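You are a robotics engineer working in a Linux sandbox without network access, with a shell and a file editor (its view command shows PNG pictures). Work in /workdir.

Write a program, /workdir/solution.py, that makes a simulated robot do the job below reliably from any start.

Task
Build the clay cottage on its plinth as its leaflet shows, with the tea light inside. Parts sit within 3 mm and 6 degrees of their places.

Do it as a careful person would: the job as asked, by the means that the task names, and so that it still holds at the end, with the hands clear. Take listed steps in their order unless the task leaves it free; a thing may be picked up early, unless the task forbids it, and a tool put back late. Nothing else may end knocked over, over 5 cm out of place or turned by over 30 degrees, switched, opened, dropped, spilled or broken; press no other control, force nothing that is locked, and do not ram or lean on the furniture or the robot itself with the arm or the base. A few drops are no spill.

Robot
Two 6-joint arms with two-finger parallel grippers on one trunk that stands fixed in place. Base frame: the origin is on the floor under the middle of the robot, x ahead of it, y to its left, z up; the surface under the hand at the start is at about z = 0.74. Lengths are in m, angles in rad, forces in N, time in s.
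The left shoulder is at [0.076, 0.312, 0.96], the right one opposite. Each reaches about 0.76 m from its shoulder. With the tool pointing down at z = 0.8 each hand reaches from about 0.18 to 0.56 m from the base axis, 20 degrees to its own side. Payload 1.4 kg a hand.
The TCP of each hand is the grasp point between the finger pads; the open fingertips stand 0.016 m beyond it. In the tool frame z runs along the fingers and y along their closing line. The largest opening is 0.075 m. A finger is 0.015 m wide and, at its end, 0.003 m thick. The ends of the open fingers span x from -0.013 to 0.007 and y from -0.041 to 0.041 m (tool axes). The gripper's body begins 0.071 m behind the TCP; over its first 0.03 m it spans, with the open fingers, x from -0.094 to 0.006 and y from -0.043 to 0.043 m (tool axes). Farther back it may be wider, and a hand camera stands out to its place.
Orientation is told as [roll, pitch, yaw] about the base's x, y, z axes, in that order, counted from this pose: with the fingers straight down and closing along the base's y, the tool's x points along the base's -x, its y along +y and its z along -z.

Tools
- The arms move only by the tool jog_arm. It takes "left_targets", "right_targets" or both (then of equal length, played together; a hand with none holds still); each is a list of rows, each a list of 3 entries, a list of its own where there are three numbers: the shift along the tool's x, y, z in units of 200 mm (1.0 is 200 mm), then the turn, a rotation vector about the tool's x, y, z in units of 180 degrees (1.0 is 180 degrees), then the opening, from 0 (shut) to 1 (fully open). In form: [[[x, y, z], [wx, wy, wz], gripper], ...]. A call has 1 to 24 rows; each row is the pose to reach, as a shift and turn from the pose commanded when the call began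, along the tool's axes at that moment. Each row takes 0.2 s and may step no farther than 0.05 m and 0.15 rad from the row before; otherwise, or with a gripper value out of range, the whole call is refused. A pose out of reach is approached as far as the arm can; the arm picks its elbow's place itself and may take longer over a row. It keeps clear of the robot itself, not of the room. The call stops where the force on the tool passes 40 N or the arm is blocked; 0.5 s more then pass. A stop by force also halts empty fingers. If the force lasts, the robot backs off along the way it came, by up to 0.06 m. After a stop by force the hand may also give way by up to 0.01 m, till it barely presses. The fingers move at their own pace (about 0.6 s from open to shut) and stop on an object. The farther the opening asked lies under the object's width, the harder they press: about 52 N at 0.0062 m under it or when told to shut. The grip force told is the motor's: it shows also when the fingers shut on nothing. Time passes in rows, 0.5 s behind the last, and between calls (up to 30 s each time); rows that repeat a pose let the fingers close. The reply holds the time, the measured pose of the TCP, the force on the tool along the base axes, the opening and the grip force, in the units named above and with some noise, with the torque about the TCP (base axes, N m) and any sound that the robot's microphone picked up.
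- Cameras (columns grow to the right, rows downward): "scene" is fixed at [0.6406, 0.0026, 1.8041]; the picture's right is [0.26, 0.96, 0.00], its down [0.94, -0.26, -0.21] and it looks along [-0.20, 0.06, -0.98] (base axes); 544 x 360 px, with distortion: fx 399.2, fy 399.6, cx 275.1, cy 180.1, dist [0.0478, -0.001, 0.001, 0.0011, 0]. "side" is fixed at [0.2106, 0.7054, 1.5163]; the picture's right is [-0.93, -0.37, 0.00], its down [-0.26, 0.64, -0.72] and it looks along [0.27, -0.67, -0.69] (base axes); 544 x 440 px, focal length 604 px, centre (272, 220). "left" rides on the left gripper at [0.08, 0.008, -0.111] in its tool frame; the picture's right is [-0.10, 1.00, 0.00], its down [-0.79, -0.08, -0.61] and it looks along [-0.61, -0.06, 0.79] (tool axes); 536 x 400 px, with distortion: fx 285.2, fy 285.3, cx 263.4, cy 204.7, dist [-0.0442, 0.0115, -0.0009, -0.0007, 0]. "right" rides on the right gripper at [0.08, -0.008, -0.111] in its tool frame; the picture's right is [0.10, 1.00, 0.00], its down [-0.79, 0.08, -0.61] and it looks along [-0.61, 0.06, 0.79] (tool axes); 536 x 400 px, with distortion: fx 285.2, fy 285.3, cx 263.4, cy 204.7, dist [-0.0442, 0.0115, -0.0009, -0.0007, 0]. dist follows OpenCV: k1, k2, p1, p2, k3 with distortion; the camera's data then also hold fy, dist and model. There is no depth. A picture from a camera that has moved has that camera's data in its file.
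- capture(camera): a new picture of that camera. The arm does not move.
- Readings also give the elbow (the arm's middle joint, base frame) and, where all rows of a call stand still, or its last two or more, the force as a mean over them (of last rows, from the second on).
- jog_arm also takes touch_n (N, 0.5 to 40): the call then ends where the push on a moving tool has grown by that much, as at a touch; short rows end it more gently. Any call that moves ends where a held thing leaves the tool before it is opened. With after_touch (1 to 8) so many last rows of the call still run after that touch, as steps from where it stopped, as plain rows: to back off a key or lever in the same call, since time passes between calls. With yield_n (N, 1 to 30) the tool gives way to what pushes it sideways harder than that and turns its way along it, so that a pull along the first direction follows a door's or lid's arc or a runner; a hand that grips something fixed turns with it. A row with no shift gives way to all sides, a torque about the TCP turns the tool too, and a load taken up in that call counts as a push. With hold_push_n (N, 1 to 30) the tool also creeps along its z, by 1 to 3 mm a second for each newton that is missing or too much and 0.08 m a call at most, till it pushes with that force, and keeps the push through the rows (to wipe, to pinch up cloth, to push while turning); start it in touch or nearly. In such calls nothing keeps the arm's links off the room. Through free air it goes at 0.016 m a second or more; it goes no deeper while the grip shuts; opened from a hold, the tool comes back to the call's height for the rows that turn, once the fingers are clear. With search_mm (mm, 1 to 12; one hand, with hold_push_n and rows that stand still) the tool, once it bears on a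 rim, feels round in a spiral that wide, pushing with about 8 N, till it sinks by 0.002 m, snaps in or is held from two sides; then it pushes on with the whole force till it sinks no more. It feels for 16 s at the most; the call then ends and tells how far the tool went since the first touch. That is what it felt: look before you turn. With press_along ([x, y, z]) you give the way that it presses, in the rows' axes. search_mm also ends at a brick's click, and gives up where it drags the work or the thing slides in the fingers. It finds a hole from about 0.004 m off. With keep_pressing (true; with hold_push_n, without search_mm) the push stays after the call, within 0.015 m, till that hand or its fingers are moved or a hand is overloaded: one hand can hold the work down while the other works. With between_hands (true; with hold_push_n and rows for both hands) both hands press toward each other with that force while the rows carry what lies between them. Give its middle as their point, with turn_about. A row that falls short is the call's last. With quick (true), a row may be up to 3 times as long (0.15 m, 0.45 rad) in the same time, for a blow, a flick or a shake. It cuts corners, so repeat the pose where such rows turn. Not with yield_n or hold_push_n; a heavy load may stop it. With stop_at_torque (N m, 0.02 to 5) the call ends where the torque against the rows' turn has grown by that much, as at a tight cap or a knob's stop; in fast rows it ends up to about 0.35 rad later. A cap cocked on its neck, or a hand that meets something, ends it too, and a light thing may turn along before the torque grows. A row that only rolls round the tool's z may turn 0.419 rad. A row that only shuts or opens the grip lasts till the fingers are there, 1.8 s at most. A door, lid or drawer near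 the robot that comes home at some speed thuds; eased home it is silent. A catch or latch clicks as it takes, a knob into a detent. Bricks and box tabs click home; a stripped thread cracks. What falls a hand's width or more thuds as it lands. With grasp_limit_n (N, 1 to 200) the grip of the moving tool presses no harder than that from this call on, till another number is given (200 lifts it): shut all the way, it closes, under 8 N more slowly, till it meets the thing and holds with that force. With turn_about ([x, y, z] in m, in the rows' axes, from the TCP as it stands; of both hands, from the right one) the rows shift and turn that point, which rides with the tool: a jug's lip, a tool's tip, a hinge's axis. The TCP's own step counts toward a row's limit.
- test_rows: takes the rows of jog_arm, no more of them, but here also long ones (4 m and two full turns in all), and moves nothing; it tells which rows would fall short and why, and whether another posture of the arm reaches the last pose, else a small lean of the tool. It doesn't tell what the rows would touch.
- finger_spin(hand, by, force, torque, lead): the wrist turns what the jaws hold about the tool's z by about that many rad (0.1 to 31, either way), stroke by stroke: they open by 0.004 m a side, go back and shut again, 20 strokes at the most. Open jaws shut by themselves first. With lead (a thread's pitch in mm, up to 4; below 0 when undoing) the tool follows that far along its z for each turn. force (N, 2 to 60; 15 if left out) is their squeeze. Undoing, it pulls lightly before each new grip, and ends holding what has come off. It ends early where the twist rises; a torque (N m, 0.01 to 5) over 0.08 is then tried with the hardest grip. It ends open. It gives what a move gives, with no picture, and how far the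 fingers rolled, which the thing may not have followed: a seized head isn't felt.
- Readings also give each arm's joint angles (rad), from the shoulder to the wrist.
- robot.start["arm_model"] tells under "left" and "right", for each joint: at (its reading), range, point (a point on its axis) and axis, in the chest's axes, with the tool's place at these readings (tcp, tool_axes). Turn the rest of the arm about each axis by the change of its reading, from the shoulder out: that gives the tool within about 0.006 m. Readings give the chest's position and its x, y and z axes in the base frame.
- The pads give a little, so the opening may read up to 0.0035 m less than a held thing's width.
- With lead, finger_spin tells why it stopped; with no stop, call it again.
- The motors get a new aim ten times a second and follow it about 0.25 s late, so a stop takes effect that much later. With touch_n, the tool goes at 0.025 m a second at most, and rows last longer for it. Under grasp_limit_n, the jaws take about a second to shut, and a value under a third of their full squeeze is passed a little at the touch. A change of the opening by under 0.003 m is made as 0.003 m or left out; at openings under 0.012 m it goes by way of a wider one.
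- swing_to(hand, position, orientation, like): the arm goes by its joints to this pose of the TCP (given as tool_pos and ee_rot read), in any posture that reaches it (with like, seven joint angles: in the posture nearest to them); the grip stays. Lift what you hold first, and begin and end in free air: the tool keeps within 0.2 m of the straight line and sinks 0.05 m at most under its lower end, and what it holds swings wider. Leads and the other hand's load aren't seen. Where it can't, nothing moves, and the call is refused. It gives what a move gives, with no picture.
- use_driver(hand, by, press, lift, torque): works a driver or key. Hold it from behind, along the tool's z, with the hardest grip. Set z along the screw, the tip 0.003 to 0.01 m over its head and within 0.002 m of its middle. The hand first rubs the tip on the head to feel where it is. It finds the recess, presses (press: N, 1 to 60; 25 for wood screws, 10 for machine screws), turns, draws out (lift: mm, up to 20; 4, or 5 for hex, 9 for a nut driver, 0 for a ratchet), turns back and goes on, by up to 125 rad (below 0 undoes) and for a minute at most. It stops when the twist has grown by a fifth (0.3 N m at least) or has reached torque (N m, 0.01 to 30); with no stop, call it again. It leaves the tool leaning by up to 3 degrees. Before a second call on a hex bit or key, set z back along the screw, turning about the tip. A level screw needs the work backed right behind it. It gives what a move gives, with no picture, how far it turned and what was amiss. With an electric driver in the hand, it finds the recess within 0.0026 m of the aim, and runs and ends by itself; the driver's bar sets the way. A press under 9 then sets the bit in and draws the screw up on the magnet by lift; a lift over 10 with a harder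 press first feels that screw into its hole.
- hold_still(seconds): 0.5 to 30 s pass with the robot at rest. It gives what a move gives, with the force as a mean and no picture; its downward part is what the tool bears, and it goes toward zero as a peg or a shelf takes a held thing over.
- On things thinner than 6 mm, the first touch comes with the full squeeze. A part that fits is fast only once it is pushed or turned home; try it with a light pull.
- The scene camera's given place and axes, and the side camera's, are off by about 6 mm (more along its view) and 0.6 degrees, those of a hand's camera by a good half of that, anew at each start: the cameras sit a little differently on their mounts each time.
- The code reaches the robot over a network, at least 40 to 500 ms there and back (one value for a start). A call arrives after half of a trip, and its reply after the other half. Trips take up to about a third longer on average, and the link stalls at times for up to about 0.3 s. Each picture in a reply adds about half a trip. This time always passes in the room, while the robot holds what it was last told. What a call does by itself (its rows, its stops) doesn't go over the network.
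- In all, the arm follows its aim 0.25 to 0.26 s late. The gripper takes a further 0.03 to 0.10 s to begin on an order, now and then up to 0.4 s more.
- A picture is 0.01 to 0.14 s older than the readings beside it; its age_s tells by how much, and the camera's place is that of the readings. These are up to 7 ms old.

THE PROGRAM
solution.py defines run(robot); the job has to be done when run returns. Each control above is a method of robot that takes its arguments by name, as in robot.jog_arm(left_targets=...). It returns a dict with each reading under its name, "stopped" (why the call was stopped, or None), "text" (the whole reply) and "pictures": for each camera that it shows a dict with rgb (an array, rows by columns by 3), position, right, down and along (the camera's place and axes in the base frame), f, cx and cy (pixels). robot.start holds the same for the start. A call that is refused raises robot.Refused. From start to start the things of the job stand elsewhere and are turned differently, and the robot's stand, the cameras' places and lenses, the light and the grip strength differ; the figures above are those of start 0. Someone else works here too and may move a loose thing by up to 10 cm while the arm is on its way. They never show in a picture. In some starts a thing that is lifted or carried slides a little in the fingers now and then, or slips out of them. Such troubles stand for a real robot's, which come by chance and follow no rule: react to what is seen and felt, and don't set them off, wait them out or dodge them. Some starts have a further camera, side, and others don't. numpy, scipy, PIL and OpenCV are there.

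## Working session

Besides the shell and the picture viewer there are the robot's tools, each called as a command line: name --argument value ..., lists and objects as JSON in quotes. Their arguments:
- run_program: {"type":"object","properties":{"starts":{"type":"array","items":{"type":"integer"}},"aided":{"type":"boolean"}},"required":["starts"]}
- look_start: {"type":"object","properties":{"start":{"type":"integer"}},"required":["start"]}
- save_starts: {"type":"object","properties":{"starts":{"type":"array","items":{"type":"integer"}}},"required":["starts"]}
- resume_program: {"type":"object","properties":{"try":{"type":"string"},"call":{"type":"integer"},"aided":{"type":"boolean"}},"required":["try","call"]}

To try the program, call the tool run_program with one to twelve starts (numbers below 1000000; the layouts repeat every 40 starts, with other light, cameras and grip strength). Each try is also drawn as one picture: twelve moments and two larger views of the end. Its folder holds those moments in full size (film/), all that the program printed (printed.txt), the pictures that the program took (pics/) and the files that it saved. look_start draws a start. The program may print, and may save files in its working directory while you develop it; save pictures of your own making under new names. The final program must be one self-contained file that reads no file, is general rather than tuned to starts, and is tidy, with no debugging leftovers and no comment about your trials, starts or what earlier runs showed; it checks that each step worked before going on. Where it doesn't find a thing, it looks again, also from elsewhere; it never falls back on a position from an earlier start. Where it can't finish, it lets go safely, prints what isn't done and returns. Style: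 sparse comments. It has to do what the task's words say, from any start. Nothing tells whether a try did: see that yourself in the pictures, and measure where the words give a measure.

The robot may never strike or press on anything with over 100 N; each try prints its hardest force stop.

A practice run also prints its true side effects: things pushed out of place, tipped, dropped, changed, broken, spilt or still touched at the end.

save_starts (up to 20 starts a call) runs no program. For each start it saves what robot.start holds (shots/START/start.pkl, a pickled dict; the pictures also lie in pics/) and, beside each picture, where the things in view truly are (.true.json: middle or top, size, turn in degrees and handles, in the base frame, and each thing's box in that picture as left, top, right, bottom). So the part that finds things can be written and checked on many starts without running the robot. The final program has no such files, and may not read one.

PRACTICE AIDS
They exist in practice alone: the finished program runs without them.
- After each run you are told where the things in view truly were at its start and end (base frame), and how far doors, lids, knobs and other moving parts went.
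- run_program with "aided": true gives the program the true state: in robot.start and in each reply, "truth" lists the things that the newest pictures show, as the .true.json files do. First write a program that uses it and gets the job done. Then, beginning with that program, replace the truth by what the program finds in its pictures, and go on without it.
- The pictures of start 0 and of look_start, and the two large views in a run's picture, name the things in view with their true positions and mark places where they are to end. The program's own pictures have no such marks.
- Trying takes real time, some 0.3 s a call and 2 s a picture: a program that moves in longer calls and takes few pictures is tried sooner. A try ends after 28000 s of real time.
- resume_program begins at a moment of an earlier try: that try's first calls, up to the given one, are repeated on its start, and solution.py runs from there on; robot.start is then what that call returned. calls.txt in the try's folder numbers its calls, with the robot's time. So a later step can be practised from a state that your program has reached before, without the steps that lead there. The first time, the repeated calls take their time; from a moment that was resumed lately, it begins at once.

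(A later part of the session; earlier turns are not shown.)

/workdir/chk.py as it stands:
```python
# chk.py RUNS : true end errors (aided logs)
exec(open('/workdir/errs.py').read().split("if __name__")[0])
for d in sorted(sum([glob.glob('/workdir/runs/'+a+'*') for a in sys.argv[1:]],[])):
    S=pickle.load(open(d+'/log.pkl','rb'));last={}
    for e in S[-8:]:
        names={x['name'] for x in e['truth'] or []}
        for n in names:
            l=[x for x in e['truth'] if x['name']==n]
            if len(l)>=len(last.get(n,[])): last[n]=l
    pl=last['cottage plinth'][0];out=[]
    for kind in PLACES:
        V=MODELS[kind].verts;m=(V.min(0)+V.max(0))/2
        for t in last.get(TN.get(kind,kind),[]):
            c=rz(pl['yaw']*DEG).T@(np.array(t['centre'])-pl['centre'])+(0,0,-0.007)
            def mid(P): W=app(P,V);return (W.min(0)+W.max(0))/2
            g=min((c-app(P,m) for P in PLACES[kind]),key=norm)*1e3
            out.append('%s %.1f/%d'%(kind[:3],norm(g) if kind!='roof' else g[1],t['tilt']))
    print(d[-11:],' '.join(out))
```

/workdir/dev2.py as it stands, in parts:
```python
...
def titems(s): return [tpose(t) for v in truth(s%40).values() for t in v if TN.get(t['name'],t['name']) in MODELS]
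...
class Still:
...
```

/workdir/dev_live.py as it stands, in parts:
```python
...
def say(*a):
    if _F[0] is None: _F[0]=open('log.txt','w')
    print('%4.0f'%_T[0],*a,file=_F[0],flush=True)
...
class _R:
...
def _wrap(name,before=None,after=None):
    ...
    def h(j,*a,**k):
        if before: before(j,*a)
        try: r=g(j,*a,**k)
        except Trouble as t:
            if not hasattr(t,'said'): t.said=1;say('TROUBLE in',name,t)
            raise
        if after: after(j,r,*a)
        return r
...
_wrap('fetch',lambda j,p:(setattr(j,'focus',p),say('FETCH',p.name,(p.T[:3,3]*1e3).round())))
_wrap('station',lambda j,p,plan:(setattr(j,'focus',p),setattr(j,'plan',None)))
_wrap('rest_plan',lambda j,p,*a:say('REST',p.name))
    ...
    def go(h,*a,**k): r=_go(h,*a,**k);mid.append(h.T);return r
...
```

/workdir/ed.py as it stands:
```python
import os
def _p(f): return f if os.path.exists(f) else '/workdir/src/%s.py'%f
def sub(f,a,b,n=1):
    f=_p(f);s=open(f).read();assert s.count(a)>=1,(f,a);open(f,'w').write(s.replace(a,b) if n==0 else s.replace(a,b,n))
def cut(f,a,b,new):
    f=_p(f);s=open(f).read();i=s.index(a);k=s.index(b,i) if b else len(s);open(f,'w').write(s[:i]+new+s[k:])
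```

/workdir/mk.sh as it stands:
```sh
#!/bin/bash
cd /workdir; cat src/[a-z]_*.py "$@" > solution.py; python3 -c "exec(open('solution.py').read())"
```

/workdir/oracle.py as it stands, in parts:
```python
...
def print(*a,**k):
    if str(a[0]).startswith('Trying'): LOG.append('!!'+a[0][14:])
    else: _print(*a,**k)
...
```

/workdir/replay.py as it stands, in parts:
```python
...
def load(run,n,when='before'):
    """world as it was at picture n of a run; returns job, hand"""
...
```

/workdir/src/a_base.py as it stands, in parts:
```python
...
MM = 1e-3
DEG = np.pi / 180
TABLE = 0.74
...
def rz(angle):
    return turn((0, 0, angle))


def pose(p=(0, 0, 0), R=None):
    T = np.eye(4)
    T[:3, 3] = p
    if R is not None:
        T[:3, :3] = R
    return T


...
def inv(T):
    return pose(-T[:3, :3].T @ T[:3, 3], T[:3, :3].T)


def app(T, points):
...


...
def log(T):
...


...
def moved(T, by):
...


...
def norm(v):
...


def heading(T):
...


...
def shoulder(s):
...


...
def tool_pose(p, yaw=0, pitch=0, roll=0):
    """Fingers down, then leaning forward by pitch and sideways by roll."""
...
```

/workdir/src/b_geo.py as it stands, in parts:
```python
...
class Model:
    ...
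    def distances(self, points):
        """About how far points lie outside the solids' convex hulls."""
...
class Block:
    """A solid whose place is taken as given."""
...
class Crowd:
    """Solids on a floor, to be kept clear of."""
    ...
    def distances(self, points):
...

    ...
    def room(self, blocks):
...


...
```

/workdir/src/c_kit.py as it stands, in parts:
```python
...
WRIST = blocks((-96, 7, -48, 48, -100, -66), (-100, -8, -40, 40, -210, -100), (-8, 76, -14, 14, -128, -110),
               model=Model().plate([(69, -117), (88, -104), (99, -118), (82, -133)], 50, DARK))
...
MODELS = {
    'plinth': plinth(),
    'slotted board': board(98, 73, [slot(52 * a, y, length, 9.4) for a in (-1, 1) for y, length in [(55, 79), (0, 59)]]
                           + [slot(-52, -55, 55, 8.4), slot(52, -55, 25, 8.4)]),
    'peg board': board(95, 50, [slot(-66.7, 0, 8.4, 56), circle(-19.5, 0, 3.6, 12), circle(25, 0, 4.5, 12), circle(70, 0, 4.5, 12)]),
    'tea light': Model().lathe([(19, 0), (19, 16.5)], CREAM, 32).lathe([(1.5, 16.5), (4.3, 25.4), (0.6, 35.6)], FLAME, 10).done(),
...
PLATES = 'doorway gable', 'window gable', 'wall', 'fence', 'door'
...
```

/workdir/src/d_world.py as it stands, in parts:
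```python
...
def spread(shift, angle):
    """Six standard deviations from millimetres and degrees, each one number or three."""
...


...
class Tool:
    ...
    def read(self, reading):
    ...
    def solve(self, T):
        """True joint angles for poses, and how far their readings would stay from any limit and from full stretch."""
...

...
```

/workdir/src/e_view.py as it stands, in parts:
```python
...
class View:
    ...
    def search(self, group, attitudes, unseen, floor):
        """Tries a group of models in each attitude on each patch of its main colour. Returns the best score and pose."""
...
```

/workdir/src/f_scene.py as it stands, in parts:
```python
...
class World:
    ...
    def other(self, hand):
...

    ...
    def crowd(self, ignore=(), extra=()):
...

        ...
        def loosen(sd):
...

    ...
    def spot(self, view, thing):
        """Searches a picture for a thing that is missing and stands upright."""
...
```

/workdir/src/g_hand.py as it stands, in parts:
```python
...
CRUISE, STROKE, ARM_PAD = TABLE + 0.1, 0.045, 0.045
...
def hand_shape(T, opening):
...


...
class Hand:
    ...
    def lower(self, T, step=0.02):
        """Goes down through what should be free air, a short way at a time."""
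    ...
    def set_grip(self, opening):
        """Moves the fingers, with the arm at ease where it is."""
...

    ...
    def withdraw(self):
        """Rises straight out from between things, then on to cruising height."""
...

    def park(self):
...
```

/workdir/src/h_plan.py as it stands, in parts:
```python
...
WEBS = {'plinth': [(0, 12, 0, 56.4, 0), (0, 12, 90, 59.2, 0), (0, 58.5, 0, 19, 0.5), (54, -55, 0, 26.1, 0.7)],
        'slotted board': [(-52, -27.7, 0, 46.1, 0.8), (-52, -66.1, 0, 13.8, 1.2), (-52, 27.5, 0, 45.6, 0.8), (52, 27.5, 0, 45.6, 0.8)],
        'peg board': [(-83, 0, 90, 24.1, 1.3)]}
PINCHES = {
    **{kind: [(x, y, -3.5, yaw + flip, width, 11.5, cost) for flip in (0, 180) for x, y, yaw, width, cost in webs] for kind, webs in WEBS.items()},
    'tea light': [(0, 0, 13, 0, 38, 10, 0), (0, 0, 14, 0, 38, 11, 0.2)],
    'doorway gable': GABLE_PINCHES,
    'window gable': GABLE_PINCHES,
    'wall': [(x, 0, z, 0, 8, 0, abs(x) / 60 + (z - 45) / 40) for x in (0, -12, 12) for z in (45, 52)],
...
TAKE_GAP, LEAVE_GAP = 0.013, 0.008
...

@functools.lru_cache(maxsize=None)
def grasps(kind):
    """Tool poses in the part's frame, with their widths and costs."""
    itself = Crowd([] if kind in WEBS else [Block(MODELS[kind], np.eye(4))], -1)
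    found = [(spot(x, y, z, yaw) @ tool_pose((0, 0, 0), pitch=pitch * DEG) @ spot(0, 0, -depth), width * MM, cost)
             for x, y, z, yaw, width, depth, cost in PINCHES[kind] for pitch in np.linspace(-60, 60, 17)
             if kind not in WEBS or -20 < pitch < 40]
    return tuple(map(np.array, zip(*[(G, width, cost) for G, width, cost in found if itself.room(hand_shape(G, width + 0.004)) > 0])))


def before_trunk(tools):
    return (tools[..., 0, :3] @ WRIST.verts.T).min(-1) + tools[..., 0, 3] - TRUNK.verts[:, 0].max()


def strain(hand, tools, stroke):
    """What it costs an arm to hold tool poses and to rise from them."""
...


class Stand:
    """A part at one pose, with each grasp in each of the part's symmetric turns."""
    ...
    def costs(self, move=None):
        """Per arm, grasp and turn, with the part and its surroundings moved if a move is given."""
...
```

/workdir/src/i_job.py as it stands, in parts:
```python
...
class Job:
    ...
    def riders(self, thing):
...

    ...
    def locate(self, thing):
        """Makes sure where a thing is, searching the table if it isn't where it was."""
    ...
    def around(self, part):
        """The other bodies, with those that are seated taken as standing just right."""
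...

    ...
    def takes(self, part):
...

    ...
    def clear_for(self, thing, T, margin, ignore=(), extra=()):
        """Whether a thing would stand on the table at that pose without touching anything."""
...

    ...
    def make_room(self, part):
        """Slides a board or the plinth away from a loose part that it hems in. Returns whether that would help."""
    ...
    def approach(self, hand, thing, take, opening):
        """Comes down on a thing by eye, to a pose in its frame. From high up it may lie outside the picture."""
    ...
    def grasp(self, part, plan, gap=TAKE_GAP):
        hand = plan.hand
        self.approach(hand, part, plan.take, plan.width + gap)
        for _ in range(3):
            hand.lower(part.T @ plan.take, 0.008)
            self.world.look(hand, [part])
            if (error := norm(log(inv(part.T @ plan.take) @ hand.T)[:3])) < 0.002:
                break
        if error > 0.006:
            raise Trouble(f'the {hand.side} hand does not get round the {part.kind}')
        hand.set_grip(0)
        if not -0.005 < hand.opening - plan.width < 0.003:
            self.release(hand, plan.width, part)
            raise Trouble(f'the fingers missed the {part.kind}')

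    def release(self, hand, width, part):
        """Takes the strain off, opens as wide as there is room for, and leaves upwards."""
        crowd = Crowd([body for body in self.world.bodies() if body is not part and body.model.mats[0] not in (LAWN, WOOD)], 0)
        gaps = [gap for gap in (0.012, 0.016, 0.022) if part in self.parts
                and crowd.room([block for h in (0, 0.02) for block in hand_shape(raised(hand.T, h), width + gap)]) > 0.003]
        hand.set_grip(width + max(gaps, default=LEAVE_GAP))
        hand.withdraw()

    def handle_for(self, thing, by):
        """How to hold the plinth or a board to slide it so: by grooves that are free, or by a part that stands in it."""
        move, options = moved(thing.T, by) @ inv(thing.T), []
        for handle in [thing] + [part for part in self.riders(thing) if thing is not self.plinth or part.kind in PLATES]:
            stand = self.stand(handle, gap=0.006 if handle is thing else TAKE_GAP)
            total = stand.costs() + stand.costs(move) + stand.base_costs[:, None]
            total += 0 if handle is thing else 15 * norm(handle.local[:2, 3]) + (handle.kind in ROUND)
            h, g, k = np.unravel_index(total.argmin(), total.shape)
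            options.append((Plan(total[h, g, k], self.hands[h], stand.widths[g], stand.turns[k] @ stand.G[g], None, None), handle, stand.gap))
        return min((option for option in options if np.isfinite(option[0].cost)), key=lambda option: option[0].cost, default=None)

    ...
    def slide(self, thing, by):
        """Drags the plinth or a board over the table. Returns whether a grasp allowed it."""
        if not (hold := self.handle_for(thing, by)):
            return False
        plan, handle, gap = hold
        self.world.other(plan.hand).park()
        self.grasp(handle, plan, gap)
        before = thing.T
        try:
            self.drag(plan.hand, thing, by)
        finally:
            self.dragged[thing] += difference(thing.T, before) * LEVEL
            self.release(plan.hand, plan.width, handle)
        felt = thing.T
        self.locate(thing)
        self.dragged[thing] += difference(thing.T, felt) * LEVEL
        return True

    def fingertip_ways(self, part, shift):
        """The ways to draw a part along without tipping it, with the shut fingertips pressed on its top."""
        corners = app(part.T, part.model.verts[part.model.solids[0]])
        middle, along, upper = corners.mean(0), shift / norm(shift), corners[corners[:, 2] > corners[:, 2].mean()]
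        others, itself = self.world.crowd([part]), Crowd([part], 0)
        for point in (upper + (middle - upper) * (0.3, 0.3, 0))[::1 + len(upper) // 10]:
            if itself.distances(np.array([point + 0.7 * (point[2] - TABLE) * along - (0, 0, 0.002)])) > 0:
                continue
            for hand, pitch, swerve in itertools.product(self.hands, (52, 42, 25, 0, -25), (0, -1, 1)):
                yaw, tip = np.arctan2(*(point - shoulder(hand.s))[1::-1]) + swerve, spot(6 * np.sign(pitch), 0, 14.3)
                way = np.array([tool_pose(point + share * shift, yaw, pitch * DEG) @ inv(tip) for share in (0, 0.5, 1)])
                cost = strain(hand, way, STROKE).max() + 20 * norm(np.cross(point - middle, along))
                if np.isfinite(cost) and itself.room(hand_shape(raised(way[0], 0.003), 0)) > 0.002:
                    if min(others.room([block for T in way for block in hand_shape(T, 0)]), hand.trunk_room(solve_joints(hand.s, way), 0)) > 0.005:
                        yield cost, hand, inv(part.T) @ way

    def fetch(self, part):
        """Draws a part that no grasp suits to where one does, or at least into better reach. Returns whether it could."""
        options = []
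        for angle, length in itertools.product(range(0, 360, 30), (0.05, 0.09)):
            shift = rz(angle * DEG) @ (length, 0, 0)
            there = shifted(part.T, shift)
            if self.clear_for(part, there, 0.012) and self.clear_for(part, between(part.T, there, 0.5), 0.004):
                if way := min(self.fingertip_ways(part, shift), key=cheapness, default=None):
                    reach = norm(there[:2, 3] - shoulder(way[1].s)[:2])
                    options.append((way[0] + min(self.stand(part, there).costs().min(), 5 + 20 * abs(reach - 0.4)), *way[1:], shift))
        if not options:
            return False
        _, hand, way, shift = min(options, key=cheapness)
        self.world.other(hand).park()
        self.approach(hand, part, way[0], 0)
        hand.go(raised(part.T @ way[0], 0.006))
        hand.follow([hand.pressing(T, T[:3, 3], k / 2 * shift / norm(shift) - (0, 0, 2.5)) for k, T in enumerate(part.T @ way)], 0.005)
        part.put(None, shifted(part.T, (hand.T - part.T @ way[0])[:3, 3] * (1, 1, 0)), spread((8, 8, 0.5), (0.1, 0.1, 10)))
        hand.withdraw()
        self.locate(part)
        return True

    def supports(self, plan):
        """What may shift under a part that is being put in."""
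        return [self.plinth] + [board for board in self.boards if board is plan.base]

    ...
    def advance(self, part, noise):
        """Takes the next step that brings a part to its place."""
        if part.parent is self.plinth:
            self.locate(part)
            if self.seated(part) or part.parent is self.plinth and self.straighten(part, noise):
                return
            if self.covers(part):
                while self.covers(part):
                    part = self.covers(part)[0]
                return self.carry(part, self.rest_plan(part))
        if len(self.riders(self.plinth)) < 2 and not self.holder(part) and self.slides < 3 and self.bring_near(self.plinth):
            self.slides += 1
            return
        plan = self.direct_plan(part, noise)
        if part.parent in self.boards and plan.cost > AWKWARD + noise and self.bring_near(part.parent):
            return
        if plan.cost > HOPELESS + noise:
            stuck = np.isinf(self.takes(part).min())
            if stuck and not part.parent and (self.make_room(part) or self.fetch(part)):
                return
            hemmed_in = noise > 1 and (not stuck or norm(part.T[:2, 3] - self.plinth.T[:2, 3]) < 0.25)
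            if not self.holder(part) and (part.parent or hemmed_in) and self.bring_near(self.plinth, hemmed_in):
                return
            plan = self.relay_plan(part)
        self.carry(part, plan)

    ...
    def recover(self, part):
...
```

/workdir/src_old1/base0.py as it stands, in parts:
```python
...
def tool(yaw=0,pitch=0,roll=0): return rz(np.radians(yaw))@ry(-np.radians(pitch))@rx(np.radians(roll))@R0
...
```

```bash
cd /workdir; python chk.py 035_ 2>&1 | cut -c1-200; grep -n "FETCH\|TROUBLE\|RELAY\|SLIDE\|END\|GRASP roof\|found roof\|TEXT" runs/035_start159/log.txt | cut -c1-220 | tail -50; for s in 121 130 129 155 156 140; do echo $s; grep "SLIDE\|TROUBLE\|END" runs/035_start$s/log.txt | cut -c1-150; done
```

```text
35_start121 tea 1.1/0 doo 1.2/0 win 1.3/0 wal 1.0/0 wal 0.8/0 fen 1.5/0 doo 1.7/0 roo 0.2/35 roo -0.0/35 rid 1.6/0 chi 1.6/0 pop 1.0/0 rou 0.8/0
35_start122 tea 0.6/0 doo 0.4/0 win 1.0/0 wal 0.9/0 wal 0.7/0 fen 0.7/0 doo 0.9/0 roo -0.6/35 roo -1.2/35 rid 1.7/0 chi 1.7/0 pop 0.5/0 rou 0.7/0
35_start126 tea 1.1/0 doo 0.6/0 win 1.1/0 wal 1.2/0 wal 1.1/0 fen 0.9/0 doo 0.9/0 roo 1.6/35 roo 1.4/35 rid 1.1/0 chi 1.1/0 pop 1.3/0 rou 0.7/1
35_start129 tea 1.7/0 doo 1.2/0 win 0.9/0 wal 1.6/0 wal 1.7/0 fen 1.1/0 doo 1.2/0 roo -0.3/35 roo 0.2/35 rid 2.1/0 chi 2.1/0 pop 1.4/0 rou 1.4/0
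35_start130 tea 1.7/0 doo 0.9/0 win 0.8/0 wal 2.0/0 wal 2.1/0 fen 1.2/0 doo 1.5/0 roo -0.8/35 roo 0.5/35 rid 0.7/0 chi 2.0/0 pop 1.2/0 rou 1.4/0
35_start134 tea 1.3/0 doo 0.5/0 win 1.0/0 wal 1.3/0 wal 1.0/0 fen 1.1/0 doo 1.2/0 roo 0.3/35 roo 1.7/35 rid 1.3/0 chi 1.3/0 pop 0.6/0 rou 0.8/0
35_start140 tea 1.4/0 doo 1.6/0 win 1.7/0 wal 1.1/0 wal 1.9/0 fen 1.3/0 doo 0.9/0 roo 1.5/35 roo -0.7/35 rid 2.8/0 chi 2.8/0 pop 2.4/0 rou 2.1/0
35_start144 tea 1.7/0 doo 1.3/0 win 2.3/0 wal 2.2/0 wal 1.1/0 fen 1.2/0 doo 1.4/0 roo -0.5/35 roo 1.2/35 rid 1.8/0 chi 1.8/0 pop 1.9/0 rou 1.1/0
35_start151 tea 0.6/0 doo 1.0/0 win 0.4/0 wal 0.7/0 wal 0.5/0 fen 0.7/0 doo 0.9/0 roo -1.3/35 roo 1.5/35 rid 1.3/0 chi 1.3/0 pop 0.7/0 rou 0.2/0
35_start155 tea 1.4/0 doo 0.7/0 win 1.3/0 wal 0.9/0 wal 0.9/0 fen 0.5/0 doo 0.8/0 roo -0.2/35 roo 0.9/35 rid 1.4/0 chi 1.4/0 pop 0.2/0 rou 1.2/0
35_start156 tea 0.8/0 doo 1.5/0 win 0.5/0 wal 1.1/0 wal 0.8/0 fen 0.5/0 doo 1.2/0 roo -1.2/35 roo -0.4/35 rid 0.9/0 chi 0.8/0 pop 1.2/0 rou 1.1/0
35_start159 tea 0.8/0 doo 0.6/0 win 0.8/0 wal 0.8/0 wal 1.3/0 fen 0.3/0 doo 1.2/0 roo -0.1/35 roo 124.0/0 rid 169.1/0 chi 213.0/0 pop 187.0/0 rou 312.7/0
20:  97   found roof 1 [ 759. -256.  740.] 19
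23: 109   found roof 2 [664. -36. 741.] -19
24: 109 SLIDE plinth [482.  20.] 158 by [-50.   6.] 0
62: 259 SLIDE slotted board [588. 254.] -86 by [-92.  -5.] 0
249: 896 SLIDE slotted board [500. 250.] -84 by [78. -6.] -2
281: 974 FETCH roof 2 [664. -37. 740.]
289:1036   found roof 2 [665. -36. 740.] -18
290:1036 FETCH roof 2 [665. -36. 740.]
298:1089   found roof 2 [666. -35. 740.] -30
300:1099 GRASP roof 2 right cost 3.4 pitch 52 [666. -35. 741.] take [-0. -9. 15.]
329:1170 FETCH roof 1 [ 757. -258.  740.]
339:1249   found roof 1 [ 758. -257.  740.] 19
340:1249 FETCH roof 1 [ 758. -257.  740.]
350:1314   found roof 1 [ 758. -256.  740.] 19
351:1314 FETCH roof 1 [ 758. -256.  740.]
361:1376   found roof 1 [ 758. -256.  740.] 19
362:1376 FETCH roof 1 [ 758. -256.  740.]
370:1413   found roof 1 [ 758. -256.  740.] 19
371:1413 FETCH roof 1 [ 758. -256.  740.]
381:1471   found roof 1 [ 758. -255.  740.] 19
382:1471 FETCH roof 1 [ 758. -255.  740.]
392:1534   found roof 1 [ 759. -254.  740.] 19
393:1534 FETCH roof 1 [ 759. -254.  740.]
403:1590   found roof 1 [ 758. -254.  740.] 19
404:1590 FETCH roof 1 [ 758. -254.  740.]
414:1653   found roof 1 [ 758. -253.  740.] 20
415:1653 FETCH roof 1 [ 758. -253.  740.]
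423:1694   found roof 1 [ 758. -253.  740.] 20
424:1694 FETCH roof 1 [ 758. -253.  740.]
434:1755   found roof 1 [ 758. -253.  740.] 19
435:1755 FETCH roof 1 [ 758. -253.  740.]
443:1804   found roof 1 [ 758. -252.  740.] 20
444:1804 FETCH roof 1 [ 758. -252.  740.]
454:1866   found roof 1 [ 758. -252.  740.] 20
455:1866 FETCH roof 1 [ 758. -252.  740.]
463:1907   found roof 1 [ 758. -252.  740.] 20
464:1907 FETCH roof 1 [ 758. -252.  740.]
474:1973   found roof 1 [ 758. -251.  740.] 20
475:1973 FETCH roof 1 [ 758. -251.  740.]
485:2028   found roof 1 [ 758. -251.  740.] 20
486:2028 FETCH roof 1 [ 758. -251.  740.]
496:2081   found roof 1 [ 758. -250.  740.] 20
497:2081 FETCH roof 1 [ 758. -250.  740.]
505:2113   found roof 1 [ 758. -250.  740.] 20
506:2113 FETCH roof 1 [ 758. -250.  740.]
516:2171   found roof 1 [ 758. -250.  740.] 20
517:2181 END real 2606 cpu 351 ['roof 1', 'ridge', 'chimney', 'poplar', 'round tree']
121
 102 SLIDE plinth [485.  18.] -81 by [-54.  19.] 28
 835 TROUBLE in advance the roof slipped out of the fingers
 949 SLIDE plinth [430.  37.] -56 by [-39. -23.] 0
1619 END real 2713 cpu 413 []
130
 238 SLIDE plinth [561.  62.] -180 by [-126.  -23.] -14
 351 SLIDE slotted board [576. 278.] -74 by [-59.  -5.] 0
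 879 SLIDE slotted board [521. 275.] -72 by [43. -2.] -2
1650 END real 2798 cpu 456 []
129
 109 SLIDE plinth [549.  64.] -170 by [-146.    8.] -43
 261 SLIDE slotted board [601. 282.] -102 by [-95.  20.] 0
 838 SLIDE slotted board [515. 293.] -108 by [ 73. -13.] 7
1720 END real 2915 cpu 525 []
155
 136 SLIDE plinth [462.  35.] 15 by [-46. -56.] -50
 300 SLIDE plinth [420. -27.] -33 by [-16.  24.] -16
 350 SLIDE slotted board [593. 263.] -84 by [-90.  -3.] 0
 510 SLIDE slotted board [515. 254.] -92 by [-21.  -1.] 0
1073 SLIDE slotted board [504. 251.] -93 by [86.  8.] 7
1986 END real 2897 cpu 448 []
156
 102 SLIDE plinth [431. -36.] 74 by [-53.  19.] -1
 230 TROUBLE in place the tea light sits badly in the fingers
 920 SLIDE peg board [ 316. -295.] -89 by [25.  0.] 0
1667 END real 2895 cpu 485 []
140
 126 SLIDE plinth [450. -75.] -24 by [-72.  33.] -45
1442 TROUBLE in place the ridge is not where it was
1845 END real 3040 cpu 525 []
```

```bash
cd /workdir && grep -A14 "FETCH" runs/0[12]*/log.txt | grep "FETCH\|found" | sed 's#runs/##;s#/log.txt##' | cut -c1-100 | head -40; sed -n 281,298p runs/035_start159/log.txt | cut -c1-170; sed -n 329,340p runs/035_start159/log.txt | cut -c1-170
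```

```text
013_start2: 804 FETCH ridge [407.   4. 821.]
015_start1: 742 FETCH roof 1 [634.  70. 739.]
015_start1- 786   found roof 1 [616.  94. 738.] 10
015_start10:1110 FETCH roof 2 [ 683. -257.  738.]
015_start10-1135   found plinth [395.  44. 753.] 146
015_start10-1143   found roof 2 [ 684. -257.  738.] 82
015_start10:1143 FETCH roof 2 [ 684. -257.  738.]
015_start10-1161   found roof 2 [ 660. -252.  738.] 65
015_start10:1161 FETCH roof 2 [ 660. -252.  738.]
015_start10-1180   found roof 2 [ 620. -253.  738.] 66
023_start68:1008 FETCH roof 2 [ 766. -363.  739.]
023_start68-1053   found roof 2 [ 764. -362.  740.] 127
023_start68:1053 FETCH roof 2 [ 764. -362.  740.]
023_start68-1092   found roof 2 [ 755. -362.  739.] 126
023_start68:1092 FETCH roof 2 [ 755. -362.  739.]
023_start68-1131   found roof 2 [ 729. -362.  740.] 123
023_start68:1131 FETCH roof 2 [ 729. -362.  740.]
023_start68-1150   found roof 2 [ 650. -355.  740.] 119
025_start32: 879 FETCH roof 2 [ 740. -183.  739.]
025_start32- 915   found roof 2 [ 674. -195.  739.] 78
027_start108:1242 FETCH roof 1 [ 766. -364.  738.]
027_start108-1300   found roof 1 [ 765. -363.  739.] 127
027_start108:1300 FETCH roof 1 [ 765. -363.  739.]
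027_start108-1341   found roof 1 [ 761. -363.  739.] 127
027_start108:1341 FETCH roof 1 [ 761. -363.  739.]
027_start108-1381   found roof 1 [ 760. -362.  739.] 127
027_start108:1381 FETCH roof 1 [ 760. -362.  739.]
027_start108-1424   found roof 1 [ 759. -362.  739.] 127
027_start108:1424 FETCH roof 1 [ 759. -362.  739.]
027_start108-1467   found roof 1 [ 756. -361.  740.] 126
027_start108:1467 FETCH roof 1 [ 756. -361.  740.]
027_start108-1510   found roof 1 [ 754. -359.  740.] 126
027_start108:1510 FETCH roof 1 [ 754. -359.  740.]
027_start108-1553   found roof 1 [ 749. -360.  740.] 125
027_start108:1553 FETCH roof 1 [ 749. -360.  740.]
027_start108-1577   found roof 1 [ 671. -355.  739.] 119
027_start36: 709 FETCH roof 1 [ 189. -301.  742.]
027_start36- 733   found plinth [359. -47. 753.] 77
027_start36- 733   found doorway gable [379. -51. 745.] -103
027_start36- 733   found window gable [316. -36. 745.] -103
 974 FETCH roof 2 [664. -37. 740.]
 994   #166 R   r2:233/0.77/0.93
 998   #167 R   r2:352/0.68/0.93
1001   #168 R   r2:344/0.67/0.93
1014 LOCATE roof 2 True
1016   #169 R   PL:71/1.00/1.00 r2:312/0.14/0.07
1026   #170 S   PL:617/0.94/1.00
1036   #171 R   PL:178/0.99/1.00 r2:310/0.90/0.94 MOVED r2[-1.2 -0.9 0.2 -0.0 0.0 -0.2]
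1036   found roof 2 [665. -36. 740.] -18
1036 FETCH roof 2 [665. -36. 740.]
1044   #172 R   r2:152/0.83/0.89
1048   #173 R   r2:370/0.67/0.94
1050   #174 R   r2:345/0.61/0.93
1064 LOCATE roof 2 True
1068   #175 R   PL:157/1.00/1.00 r2:373/0.07/0.04
1079   #176 S   PL:613/0.94/1.00
1089   #177 R   PL:236/0.95/1.00 r2:296/0.88/0.93
1089   found roof 2 [666. -35. 740.] -30
1170 FETCH roof 1 [ 757. -258.  740.]
1189   #198 R to[-113.7 20.8 -32.8 80.8 0.3 63.4] lag[1.9 2.5 6.5] r1:118/0.75/0.95
1193   #199 R to[-67.7 23.3 1.7 82.0 -1.6 62.4] lag[2.6 3.1 6.2] r1:347/0.68/0.96
1196   #200 R to[-48.2 23.7 15.8 81.5 -0.6 62.9] lag[0.3 2.3 2.2] r1:330/0.78/0.96
1207 LOCATE roof 1 True
1211   #201 R   r1:308/0.31/0.21
1221   #202 S   PL:525/0.93/1.00
1231   #203 R   r1:344/0.92/0.97
1240   #204 R   r1:309/0.84/0.97
1249   #205 R   r1:300/0.88/0.96
1249   found roof 1 [ 758. -257.  740.] 19
1249 FETCH roof 1 [ 758. -257.  740.]
```

```bash
cd /workdir && cat > t.py <<'E'
exec(open('replay.py').read())
import re
for run in ['023_start68','025_start32','027_start108','035_start159']:
    L=open(f'runs/{run}/log.txt').read().splitlines();S={e['n']:e for e in pickle.load(open(f'runs/{run}/log.pkl','rb'))}
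    for i,l in enumerate(L):
        m=re.search(r'FETCH (roof \d)',l)
        if not m: continue
        ns=[]
        for x in L[i+1:]:
            if 'LOCATE' in x or 'TROUBLE' in x: break
            ns+=re.findall(r'#(\d+)',x)
        f=next(x for x in L[i+1:] if 'found '+m[1] in x)
        if not ns: continue
        e=S[int(ns[-1])];T=e['after']['tools'][e['side']=='right']['T'];P=[v[1] for k,v in e['after']['frames'].items() if k.startswith(m[1])][0]
        tip=app(inv(P)@T,np.array([0.006,0,0.0143]))*1e3-(0,0,22)
        print(run,l[12:],'->',f[20:],'pitch %.0f yaw %.0f'%(np.arcsin(-T[2,0])*57.3,np.arctan2(-T[1,0],-T[0,0])*57.3),'tip',tip.round(),'q',e['after']['tools'][e['side']=='right']['reading'].round(2))
j=Job(Still(0));h=j.hands[1]
for pitch in 30,40,45,50,55,60,65:
    rs=np.arange(0.5,0.8,0.001);Ts=np.array([tool_pose(np.array([0.076+r,-0.312,TABLE+0.008]),0,pitch*DEG)@inv(spot(6,0,14.3)) for r in rs]);sp=h.tool.solve(Ts)[1]
    print(pitch,[round(rs[sp>k].max(),3) for k in(0.07,0,-0.1,-0.2)],'low',round((app(Ts[0],WRIST.verts)[:,2].min()-TABLE)*1e3))
out=[]
for n in range(40):
    for k,T in titems(n):
        if k in('roof','tea light'):
            r=min((norm(T[:2,3]-shoulder(s)[:2]),s) for s in(1,-1))
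            if r[0]>0.62: out.append((round(r[0],3),n,k,round((heading(T)-np.arctan2(*(T[:2,3]-shoulder(r[1])[:2])[::-1]))*57.3+180)%360-180,round(float(Stand(j.hands,k,T,[],TAKE_GAP).costs().min()),1)))
for o in sorted(out): print(o)
E
python t.py
```

```text
023_start68 oof 2 [ 766. -363.  739.] -> [ 764. -362.  740.] 127 pitch 51 yaw -7 tip [17. 31.  9.] q [-0.12  1.23  0.91  0.1   1.59  0.02]
023_start68 oof 2 [ 764. -362.  740.] -> [ 755. -362.  739.] 126 pitch 52 yaw -6 tip [15. 32.  6.] q [-0.11  1.21  0.95  0.06  1.6  -0.  ]
023_start68 oof 2 [ 755. -362.  739.] -> [ 729. -362.  740.] 123 pitch 52 yaw -6 tip [16. 33.  7.] q [-0.11  1.16  1.05  0.02  1.6   0.  ]
023_start68 oof 2 [ 729. -362.  740.] -> [ 650. -355.  740.] 119 pitch 42 yaw -6 tip [16. 32. 10.] q [-0.11  1.16  0.93  0.31  1.61  0.01]
025_start32 oof 2 [ 740. -183.  739.] -> [ 674. -195.  739.] 78 pitch 42 yaw 9 tip [-16.  30.   6.] q [0.16 1.33 0.59 0.39 1.58 0.05]
027_start108 oof 1 [ 766. -364.  738.] -> [ 765. -363.  739.] 127 pitch 52 yaw -6 tip [18. 30.  8.] q [-0.11  1.22  0.93  0.09  1.59  0.01]
027_start108 oof 1 [ 765. -363.  739.] -> [ 761. -363.  739.] 127 pitch 52 yaw -6 tip [17. 31.  7.] q [-0.1   1.21  0.95  0.07  1.61  0.  ]
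027_start108 oof 1 [ 761. -363.  739.] -> [ 760. -362.  739.] 127 pitch 52 yaw -6 tip [17. 31.  7.] q [-0.11  1.19  0.98  0.05  1.6   0.  ]
027_start108 oof 1 [ 760. -362.  739.] -> [ 759. -362.  739.] 127 pitch 52 yaw -6 tip [16. 30.  9.] q [-0.1   1.19  0.99  0.05  1.61 -0.  ]
027_start108 oof 1 [ 759. -362.  739.] -> [ 756. -361.  740.] 126 pitch 52 yaw -5 tip [16. 32.  7.] q [-0.1   1.18  1.01  0.04  1.61 -0.01]
027_start108 oof 1 [ 756. -361.  740.] -> [ 754. -359.  740.] 126 pitch 52 yaw -5 tip [16. 32.  8.] q [-0.1   1.17  1.04  0.03  1.61 -0.  ]
027_start108 oof 1 [ 754. -359.  740.] -> [ 749. -360.  740.] 125 pitch 52 yaw -5 tip [19. 32.  7.] q [-0.1   1.15  1.08  0.01  1.61  0.  ]
027_start108 oof 1 [ 749. -360.  740.] -> [ 671. -355.  739.] 119 pitch 42 yaw -5 tip [17. 31.  6.] q [-0.1   1.3   0.66  0.45  1.61 -0.  ]
035_start159 oof 2 [664. -37. 740.] -> [665. -36. 740.] -18 pitch 41 yaw 20 tip [ 17. -32.   7.] q [ 0.38  1.26  0.73  0.43  1.55 -0.01]
035_start159 oof 2 [665. -36. 740.] -> [666. -35. 740.] -30 pitch 42 yaw 20 tip [ 17. -32.   8.] q [ 0.38  1.25  0.75  0.4   1.55 -0.01]
035_start159 oof 1 [ 757. -258.  740.] -> [ 758. -257.  740.] 19 pitch 52 yaw 5 tip [-16.  31.   8.] q [ 0.12  1.22  0.93  0.09  1.54 -0.01]
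035_start159 oof 1 [ 758. -257.  740.] -> [ 758. -256.  740.] 19 pitch 52 yaw 5 tip [-15.  30.   7.] q [ 0.13  1.22  0.93  0.08  1.57 -0.01]
035_start159 oof 1 [ 758. -256.  740.] -> [ 758. -256.  740.] 19 pitch 52 yaw 5 tip [-15.  30.   9.] q [ 0.13  1.22  0.91  0.11  1.56 -0.01]
035_start159 oof 1 [ 758. -256.  740.] -> [ 758. -256.  740.] 19 pitch 52 yaw 6 tip [-16.  30.   8.] q [ 0.13  1.22  0.91  0.11  1.56 -0.01]
035_start159 oof 1 [ 758. -256.  740.] -> [ 758. -255.  740.] 19 pitch 52 yaw 6 tip [-17.  31.   7.] q [ 0.13  1.21  0.93  0.1   1.55 -0.01]
035_start159 oof 1 [ 758. -255.  740.] -> [ 759. -254.  740.] 19 pitch 52 yaw 6 tip [-16.  31.   6.] q [ 0.13  1.23  0.91  0.12  1.55 -0.01]
035_start159 oof 1 [ 759. -254.  740.] -> [ 758. -254.  740.] 19 pitch 52 yaw 6 tip [-18.  29.   6.] q [ 0.12  1.22  0.91  0.12  1.56 -0.02]
035_start159 oof 1 [ 758. -254.  740.] -> [ 758. -253.  740.] 20 pitch 52 yaw 6 tip [-16.  31.   8.] q [ 0.12  1.22  0.91  0.12  1.55 -0.01]
035_start159 oof 1 [ 758. -253.  740.] -> [ 758. -253.  740.] 20 pitch 52 yaw 6 tip [-16.  29.   7.] q [ 0.13  1.22  0.92  0.1   1.56 -0.01]
035_start159 oof 1 [ 758. -253.  740.] -> [ 758. -253.  740.] 19 pitch 52 yaw 6 tip [-17.  29.   7.] q [ 0.13  1.22  0.92  0.11  1.56 -0.01]
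035_start159 oof 1 [ 758. -253.  740.] -> [ 758. -252.  740.] 20 pitch 52 yaw 6 tip [-15.  30.   6.] q [ 0.13  1.22  0.92  0.1   1.56 -0.01]
035_start159 oof 1 [ 758. -252.  740.] -> [ 758. -252.  740.] 20 pitch 51 yaw 6 tip [-17.  31.   4.] q [ 0.13  1.23  0.91  0.12  1.56 -0.01]
035_start159 oof 1 [ 758. -252.  740.] -> [ 758. -252.  740.] 20 pitch 52 yaw 6 tip [-16.  31.   8.] q [ 0.13  1.21  0.93  0.1   1.55 -0.01]
035_start159 oof 1 [ 758. -252.  740.] -> [ 758. -251.  740.] 20 pitch 51 yaw 6 tip [-17.  30.   6.] q [ 0.13  1.22  0.92  0.12  1.56 -0.02]
035_start159 oof 1 [ 758. -251.  740.] -> [ 758. -251.  740.] 20 pitch 52 yaw 6 tip [-16.  31.   8.] q [ 0.13  1.22  0.92  0.1   1.55 -0.01]
035_start159 oof 1 [ 758. -251.  740.] -> [ 758. -250.  740.] 20 pitch 52 yaw 6 tip [-17.  30.   7.] q [ 0.13  1.22  0.93  0.1   1.56 -0.01]
035_start159 oof 1 [ 758. -250.  740.] -> [ 758. -250.  740.] 20 pitch 52 yaw 6 tip [-17.  31.   9.] q [ 0.13  1.21  0.93  0.1   1.55 -0.02]
035_start159 oof 1 [ 758. -250.  740.] -> [ 758. -250.  740.] 20 pitch 52 yaw 6 tip [-16.  31.  10.] q [ 0.13  1.21  0.93  0.1   1.55 -0.01]
30 [np.float64(0.596), np.float64(0.599), np.float64(0.601), np.float64(0.8)] low 69
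40 [np.float64(0.639), np.float64(0.641), np.float64(0.643), np.float64(0.8)] low 46
45 [np.float64(0.658), np.float64(0.661), np.float64(0.663), np.float64(0.8)] low 34
50 [np.float64(0.676), np.float64(0.679), np.float64(0.681), np.float64(0.8)] low 21
55 [np.float64(0.693), np.float64(0.695), np.float64(0.698), np.float64(0.8)] low 8
60 [np.float64(0.707), np.float64(0.71), np.float64(0.712), np.float64(0.8)] low -6
65 [np.float64(0.72), np.float64(0.722), np.float64(0.725), np.float64(0.8)] low -20
(np.float64(0.62), 5, 'roof', 27, 0.3)
(np.float64(0.623), 10, 'roof', 79, 0.2)
(np.float64(0.625), 31, 'roof', -127, 0.3)
(np.float64(0.626), 9, 'roof', -89, 0.2)
(np.float64(0.626), 20, 'tea light', -61, 0.3)
(np.float64(0.628), 1, 'roof', 31, 0.5)
(np.float64(0.634), 10, 'roof', 41, 0.5)
(np.float64(0.636), 15, 'roof', 76, 0.2)
(np.float64(0.637), 35, 'roof', -7, 0.5)
(np.float64(0.645), 9, 'roof', 54, 0.5)
(np.float64(0.655), 39, 'roof', -42, 0.8)
(np.float64(0.66), 15, 'tea light', 74, 0.5)
(np.float64(0.674), 19, 'roof', 13, 0.8)
(np.float64(0.695), 39, 'roof', 15, inf)
(np.float64(0.704), 32, 'roof', 71, 0.8)
(np.float64(0.705), 28, 'roof', 132, inf)
```

```bash
cd /workdir && grep -n "def shoulder" -A3 src/*.py; grep -n "class Crowd" -A48 src/b_geo.py; cat > t.py <<'E'
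from ed import *
cut('i_job','    def fingertip_ways(self','    def supports(self','''    def fetch(self, part):
        """Drags a part that no grasp can lift to where one can. Returns whether it did."""
        options = []
        for angle, length in itertools.product(range(0, 360, 30), (0.05, 0.09)):
            by = np.r_[rz(angle * DEG) @ (length, 0, 0), 0, 0, 0]
            there = moved(part.T, by)
            if self.clear_for(part, there, 0.012) and self.clear_for(part, moved(part.T, by / 2), 0.004):
                reach = min(norm(there[:2, 3] - shoulder(hand.s)[:2]) for hand in self.hands)
                options.append((min(self.stand(part, there).costs().min(), 5) + 10 * abs(reach - 0.4), by))
        return any(self.slide(part, by) for _, by in sorted(options, key=cheapness))

''')
cut('i_job','    def handle_for(self, thing, by):','            total = stand.costs() + stand.costs(move)','''    def handle_for(self, thing, by):
        """How to hold a thing to slide it so: a loose part by any hold, a base by free grooves or by a part that stands in it."""
        move, options = moved(thing.T, by) @ inv(thing.T), []
        for handle in [thing] + [part for part in self.riders(thing) if thing is not self.plinth or part.kind in PLATES]:
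            if thing in self.parts:
                stand = Stand(self.hands, thing.kind, thing.T, self.around(thing), 2 * TAKE_GAP, holds=scant_holds(thing.kind))
            else:
                stand = self.stand(handle, gap=0.006 if handle is thing else TAKE_GAP)
''')
sub('i_job','hand.opening - plan.width < 0.003:','hand.opening - plan.width < max(0.003, gap - 0.01):')
sub('i_job','''        hand.set_grip(width + max(gaps, default=LEAVE_GAP))''','''        hand.set_grip(max(width, hand.opening) + max(gaps, default=LEAVE_GAP))''')
sub('i_job','"""Drags the plinth or a board over the table.','"""Drags a thing over the table.')
sub('h_plan','''def before_trunk(tools):''','''@functools.lru_cache(maxsize=None)
def scant_holds(kind):
    """Holds that reach farther but only serve to drag a part: flatter, shallower and askew."""
    itself, found = Crowd([Block(MODELS[kind], np.eye(4))], -1), []
    for pinch, skew, back, pitch in itertools.product(PINCHES[kind], (0, -20, 20), (0, 4, 8), (-45, -30, 0, 30, 45, 51, 54, 57)):
        x, y, z, yaw, width, depth, _ = pinch
        G = spot(x, y, z, yaw + skew) @ spot(-back, 0, 0) @ tool_pose((0, 0, 0), pitch=pitch * DEG) @ spot(0, 0, -depth)
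        pads = app(G, np.array([(4 * np.sign(pitch), side * (width / 2 - 1.5), 12.5) for side in (1, -1)]) * MM)
        if itself.distances(pads).max() < 0 and itself.room(hand_shape(G, (width + 17) * MM)) > 0:
            found.append((G, width * MM, abs(skew) / 60 + back / 25))
    return tuple(map(np.array, zip(*found)))


def before_trunk(tools):''')
E
python t.py; cat > t2.py <<'E'
exec(open('replay.py').read())
j=Job(Still(0))
for k in PINCHES:
    if k not in WEBS: t0=time.time();print(k,[len(x) for x in scant_holds(k)[:1]],len(grasps(k)[0]),round(time.time()-t0,1))
for kind in 'roof','tea light':
  for th in range(0,181 if kind=='roof' else 1,15):
    o=[]
    for holds,gap in (None,TAKE_GAP),(scant_holds(kind),2*TAKE_GAP):
        for r in np.arange(0.76,0.5,-0.004):
            T=pose((shoulder(-1)[0]+r,-0.312,TABLE),rz(th*DEG));s=Stand(j.hands,kind,T,[],gap,holds=holds);c=s.costs()+s.base_costs[:,None]
            if np.isfinite(c.min()): break
        h,g,k=np.unravel_index(c.argmin(),c.shape);G=s.G[g]
        o+=[round(r,3),s.widths[g],round(np.arcsin(-G[2,0])*57.3),round(s.base_costs[g],2)]
    print(kind,th,*o)
E
python t2.py
```

```text
src/a_base.py:122:def shoulder(s):
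src/a_base.py-123-    return np.array([0.06, 0.3 * s, 0.96])
src/a_base.py-124-
src/a_base.py-125-
114:class Crowd:
115-    """Solids on a floor, to be kept clear of."""
116-
117-    def __init__(self, bodies, floor=TABLE):
118-        self.solids = [(body.model, inv(body.T)) for body in bodies if body.known]
119-        self.floor = floor
120-
121-    def distances(self, points):
122-        return np.min([points[:, 2] - self.floor] + [model.distances(app(T, points)) for model, T in self.solids], 0)
123-
124-    def rooms(self, blocks):
125-        """How near the blocks come to the floor and to each solid."""
126-        rooms = np.full(1 + len(self.solids), FAR)
127-        for block in blocks:
128-            points, middle = app(block.T, block.model.skin), app(block.T, block.model.middle)
129-            rooms[0] = min(rooms[0], points[:, 2].min() - self.floor)
130-            for k, (model, T) in enumerate(self.solids, 1):
131-                at = app(T, middle)
132-                if norm(at - at.clip(*model.bounds)) < block.model.radius:
133-                    rooms[k] = min(rooms[k], model.distances(app(T, points)).min() - block.model.fuzz)
134-        return rooms
135-
136-    def room(self, blocks):
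137-        return self.rooms(blocks).min()
138-
139-
140-def bounding_planes(points):
141-    normals = np.r_[ConvexHull(points).equations[:, :3], np.eye(3), -np.eye(3)]
142-    kept = normals[:1]
143-    for normal in normals:
144-        if (kept @ normal).max() < 0.995:
145-            kept = np.r_[kept, [normal]]
146-    return np.c_[kept, -(points @ kept.T).max(0)]
147-
148-
149-def skin(points, step):
150-    """Points that cover a convex hull."""
151-    hull = ConvexHull(points)
152-    found = [points[hull.vertices]]
153-    for corners in points[hull.simplices]:
154-        n = int(norm(corners - np.roll(corners, 1, 0)).max() / step) + 1
155-        found.append(np.array([(i, j, n - i - j) for i in range(n + 1) for j in range(n + 1 - i)]) / n @ corners)
156-    found = np.concatenate(found)
157-    return found[np.unique(np.round(found / step), axis=0, return_index=True)[1]]
158-
159-
160-def arc(x, y, r, start, end, steps):
161-    return [(x + r * np.cos(a * DEG), y + r * np.sin(a * DEG)) for a in np.linspace(start, end, steps + 1)]
162-
tea light [108] 34 0.1
doorway gable [124] 51 0.1
window gable [124] 51 0.1
wall [281] 102 0.1
fence [148] 51 0.1
door [152] 51 0.1
roof [687] 254 0.4
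ridge [152] 51 0.1
chimney [36] 17 0.0
poplar [51] 17 0.0
round tree [36] 17 0.0
roof 0 0.696 0.02 53 0.5 0.72 0.02 57 0.32
roof 15 0.692 0.02 53 0.5 0.716 0.02 57 0.49
roof 30 0.676 0.02 53 0.5 0.712 0.02 57 0.49
roof 45 0.672 0.0484 53 2.0 0.712 0.0484 54 0.33
roof 60 0.708 0.0484 53 2.0 0.732 0.0484 54 0.33
roof 75 0.728 0.0484 53 2.0 0.74 0.0484 54 0.32
roof 90 0.736 0.0484 53 2.0 0.748 0.0484 54 0.32
roof 105 0.724 0.0484 53 2.0 0.736 0.0484 54 0.32
roof 120 0.704 0.0484 53 2.0 0.728 0.0484 54 0.33
roof 135 0.664 0.0484 53 2.0 0.708 0.0484 54 0.33
roof 150 0.68 0.02 53 0.5 0.716 0.02 57 0.49
roof 165 0.696 0.02 53 0.5 0.72 0.02 57 0.49
roof 180 0.7 0.02 53 0.5 0.72 0.02 57 0.16
tea light 0 0.7 0.038 53 0.0 0.716 0.038 57 0.16
```

```bash
cd /workdir && cat > t.py <<'E'
from ed import *
sub('h_plan','(0, -20, 20), (0, 4, 8)','(0, -16, 16, -30, 30), (-4, 0, 4, 8)')
sub('h_plan','side * (width / 2 - 1.5)','side * (width / 2 / np.cos(skew * DEG) - 1.5)')
sub('h_plan','(width + 17) * MM','(width + 20) * MM')
sub('h_plan','abs(skew) / 60 + back / 25','abs(skew) / 60 + max(back, 0) / 25')
E
python t.py; python t2.py | tail -14
cat > exp_fetch.py <<'E'


def build(j):
    for p in sorted([j.world['roof 1'],j.world['roof 2']],key=lambda p:-p.T[0,3]):
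        for k in range(2):
            try:
                say('takes',p.name,j.takes(p).min(),'fetched',j.fetch(p),j.takes(p).min());break
            except Trouble as t:
                say('TROUBLE',t);j.recover(p)
Job.build=build
E
./mk.sh dev_live.py exp_fetch.py
```

```text
roof 0 0.696 0.02 53 0.5 0.72 0.02 57 0.32
roof 15 0.692 0.02 53 0.5 0.716 0.02 57 0.43
roof 30 0.676 0.02 53 0.5 0.712 0.02 57 0.5
roof 45 0.672 0.0484 53 2.0 0.704 0.0484 54 0.27
roof 60 0.708 0.0484 53 2.0 0.728 0.0484 54 0.27
roof 75 0.728 0.0484 53 2.0 0.74 0.0484 54 0.32
roof 90 0.736 0.0484 53 2.0 0.748 0.0484 54 0.32
roof 105 0.724 0.0484 53 2.0 0.736 0.0484 54 0.27
roof 120 0.704 0.0484 53 2.0 0.728 0.0484 54 0.27
roof 135 0.664 0.0484 53 2.0 0.708 0.02 57 0.5
roof 150 0.68 0.02 53 0.5 0.716 0.02 57 0.5
roof 165 0.696 0.02 53 0.5 0.72 0.02 57 0.43
roof 180 0.7 0.02 53 0.5 0.72 0.02 57 0.16
tea light 0 0.7 0.038 53 0.0 0.716 0.038 57 0.16
```

```bash
cd /workdir && grep -n "def tool_pose" -A4 src/a_base.py && cat > t.py <<'E'
from ed import *
sub('i_job','''    def supports(self''','''    def nudge(self, part):
        """Sweeps aside the near corner of a roof that is beyond any hold, so that its end turns to the arm. Returns whether it could."""
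        hand = min(self.hands, key=lambda hand: norm(part.T[:2, 3] - shoulder(hand.s)[:2]))
        outward = pose(part.T[:3, 3], rz(np.arctan2(*(part.T[:3, 3] - shoulder(hand.s))[1::-1])))
        x, y, _ = min(app(inv(outward) @ part.T, part.model.verts) / MM, key=cheapness)
        fingertip = tool_pose((0, 0, 0), pitch=50 * DEG) @ spot(-6, 0, -14.3)
        way = np.array([outward @ spot(x + 12, y + np.sign(y) * aside, 3) @ fingertip for aside in (30, -35)])
        clear = self.world.crowd([part]).room([block for T in way for block in hand_shape(T, 0)]) > 0.002
        if part.kind != 'roof' or not clear or np.isinf(strain(hand, way, STROKE).max()):
            return False
        start, end = inv(part.T) @ way
        self.world.other(hand).park()
        self.approach(hand, part, start, 0)
        hand.lower(part.T @ start, 0.008)
        hand.go(part.T @ end, step=0.005)
        part.loosen(spread((8, 8, 0.5), (0.1, 0.1, 15)))
        hand.withdraw()
        self.locate(part)
        return True

    def supports(self''')
sub('i_job','(self.make_room(part) or self.fetch(part))','(self.make_room(part) or self.fetch(part) or self.nudge(part))')
sub('dev_live.py',"_wrap('station',","_wrap('nudge',lambda j,p:(setattr(j,'focus',p),say('NUDGE',p.name,(p.T[:3,3]*1e3).round(),round(heading(p.T)*57.3))))\n_wrap('station',")
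E
python t.py; cat > exp_fetch.py <<'E'


def build(j):
    odd=int(j.world.robot.start['left_tool_pos'][0]*1e4)%2
    for p in sorted([j.world['roof 1'],j.world['roof 2']],key=lambda p:-p.T[0,3]):
        for k in range(3):
            try:
                say('takes',p.name,j.takes(p).min())
                if p.T[0,3]<0.7 and k==0 and j.nudge(p): continue
                if j.fetch(p): say('fetched',j.takes(p).min());break
                say('nudged',j.nudge(p))
            except Trouble as t:
                say('TROUBLE',t);j.recover(p)
Job.build=build
E
./mk.sh dev_live.py exp_fetch.py
```

```text
170:def tool_pose(p, yaw=0, pitch=0, roll=0):
171-    """Fingers down, then leaning forward by pitch and sideways by roll."""
172-    return pose(p, rz(yaw) @ ry(-pitch) @ rx(roll) @ DOWN)
```

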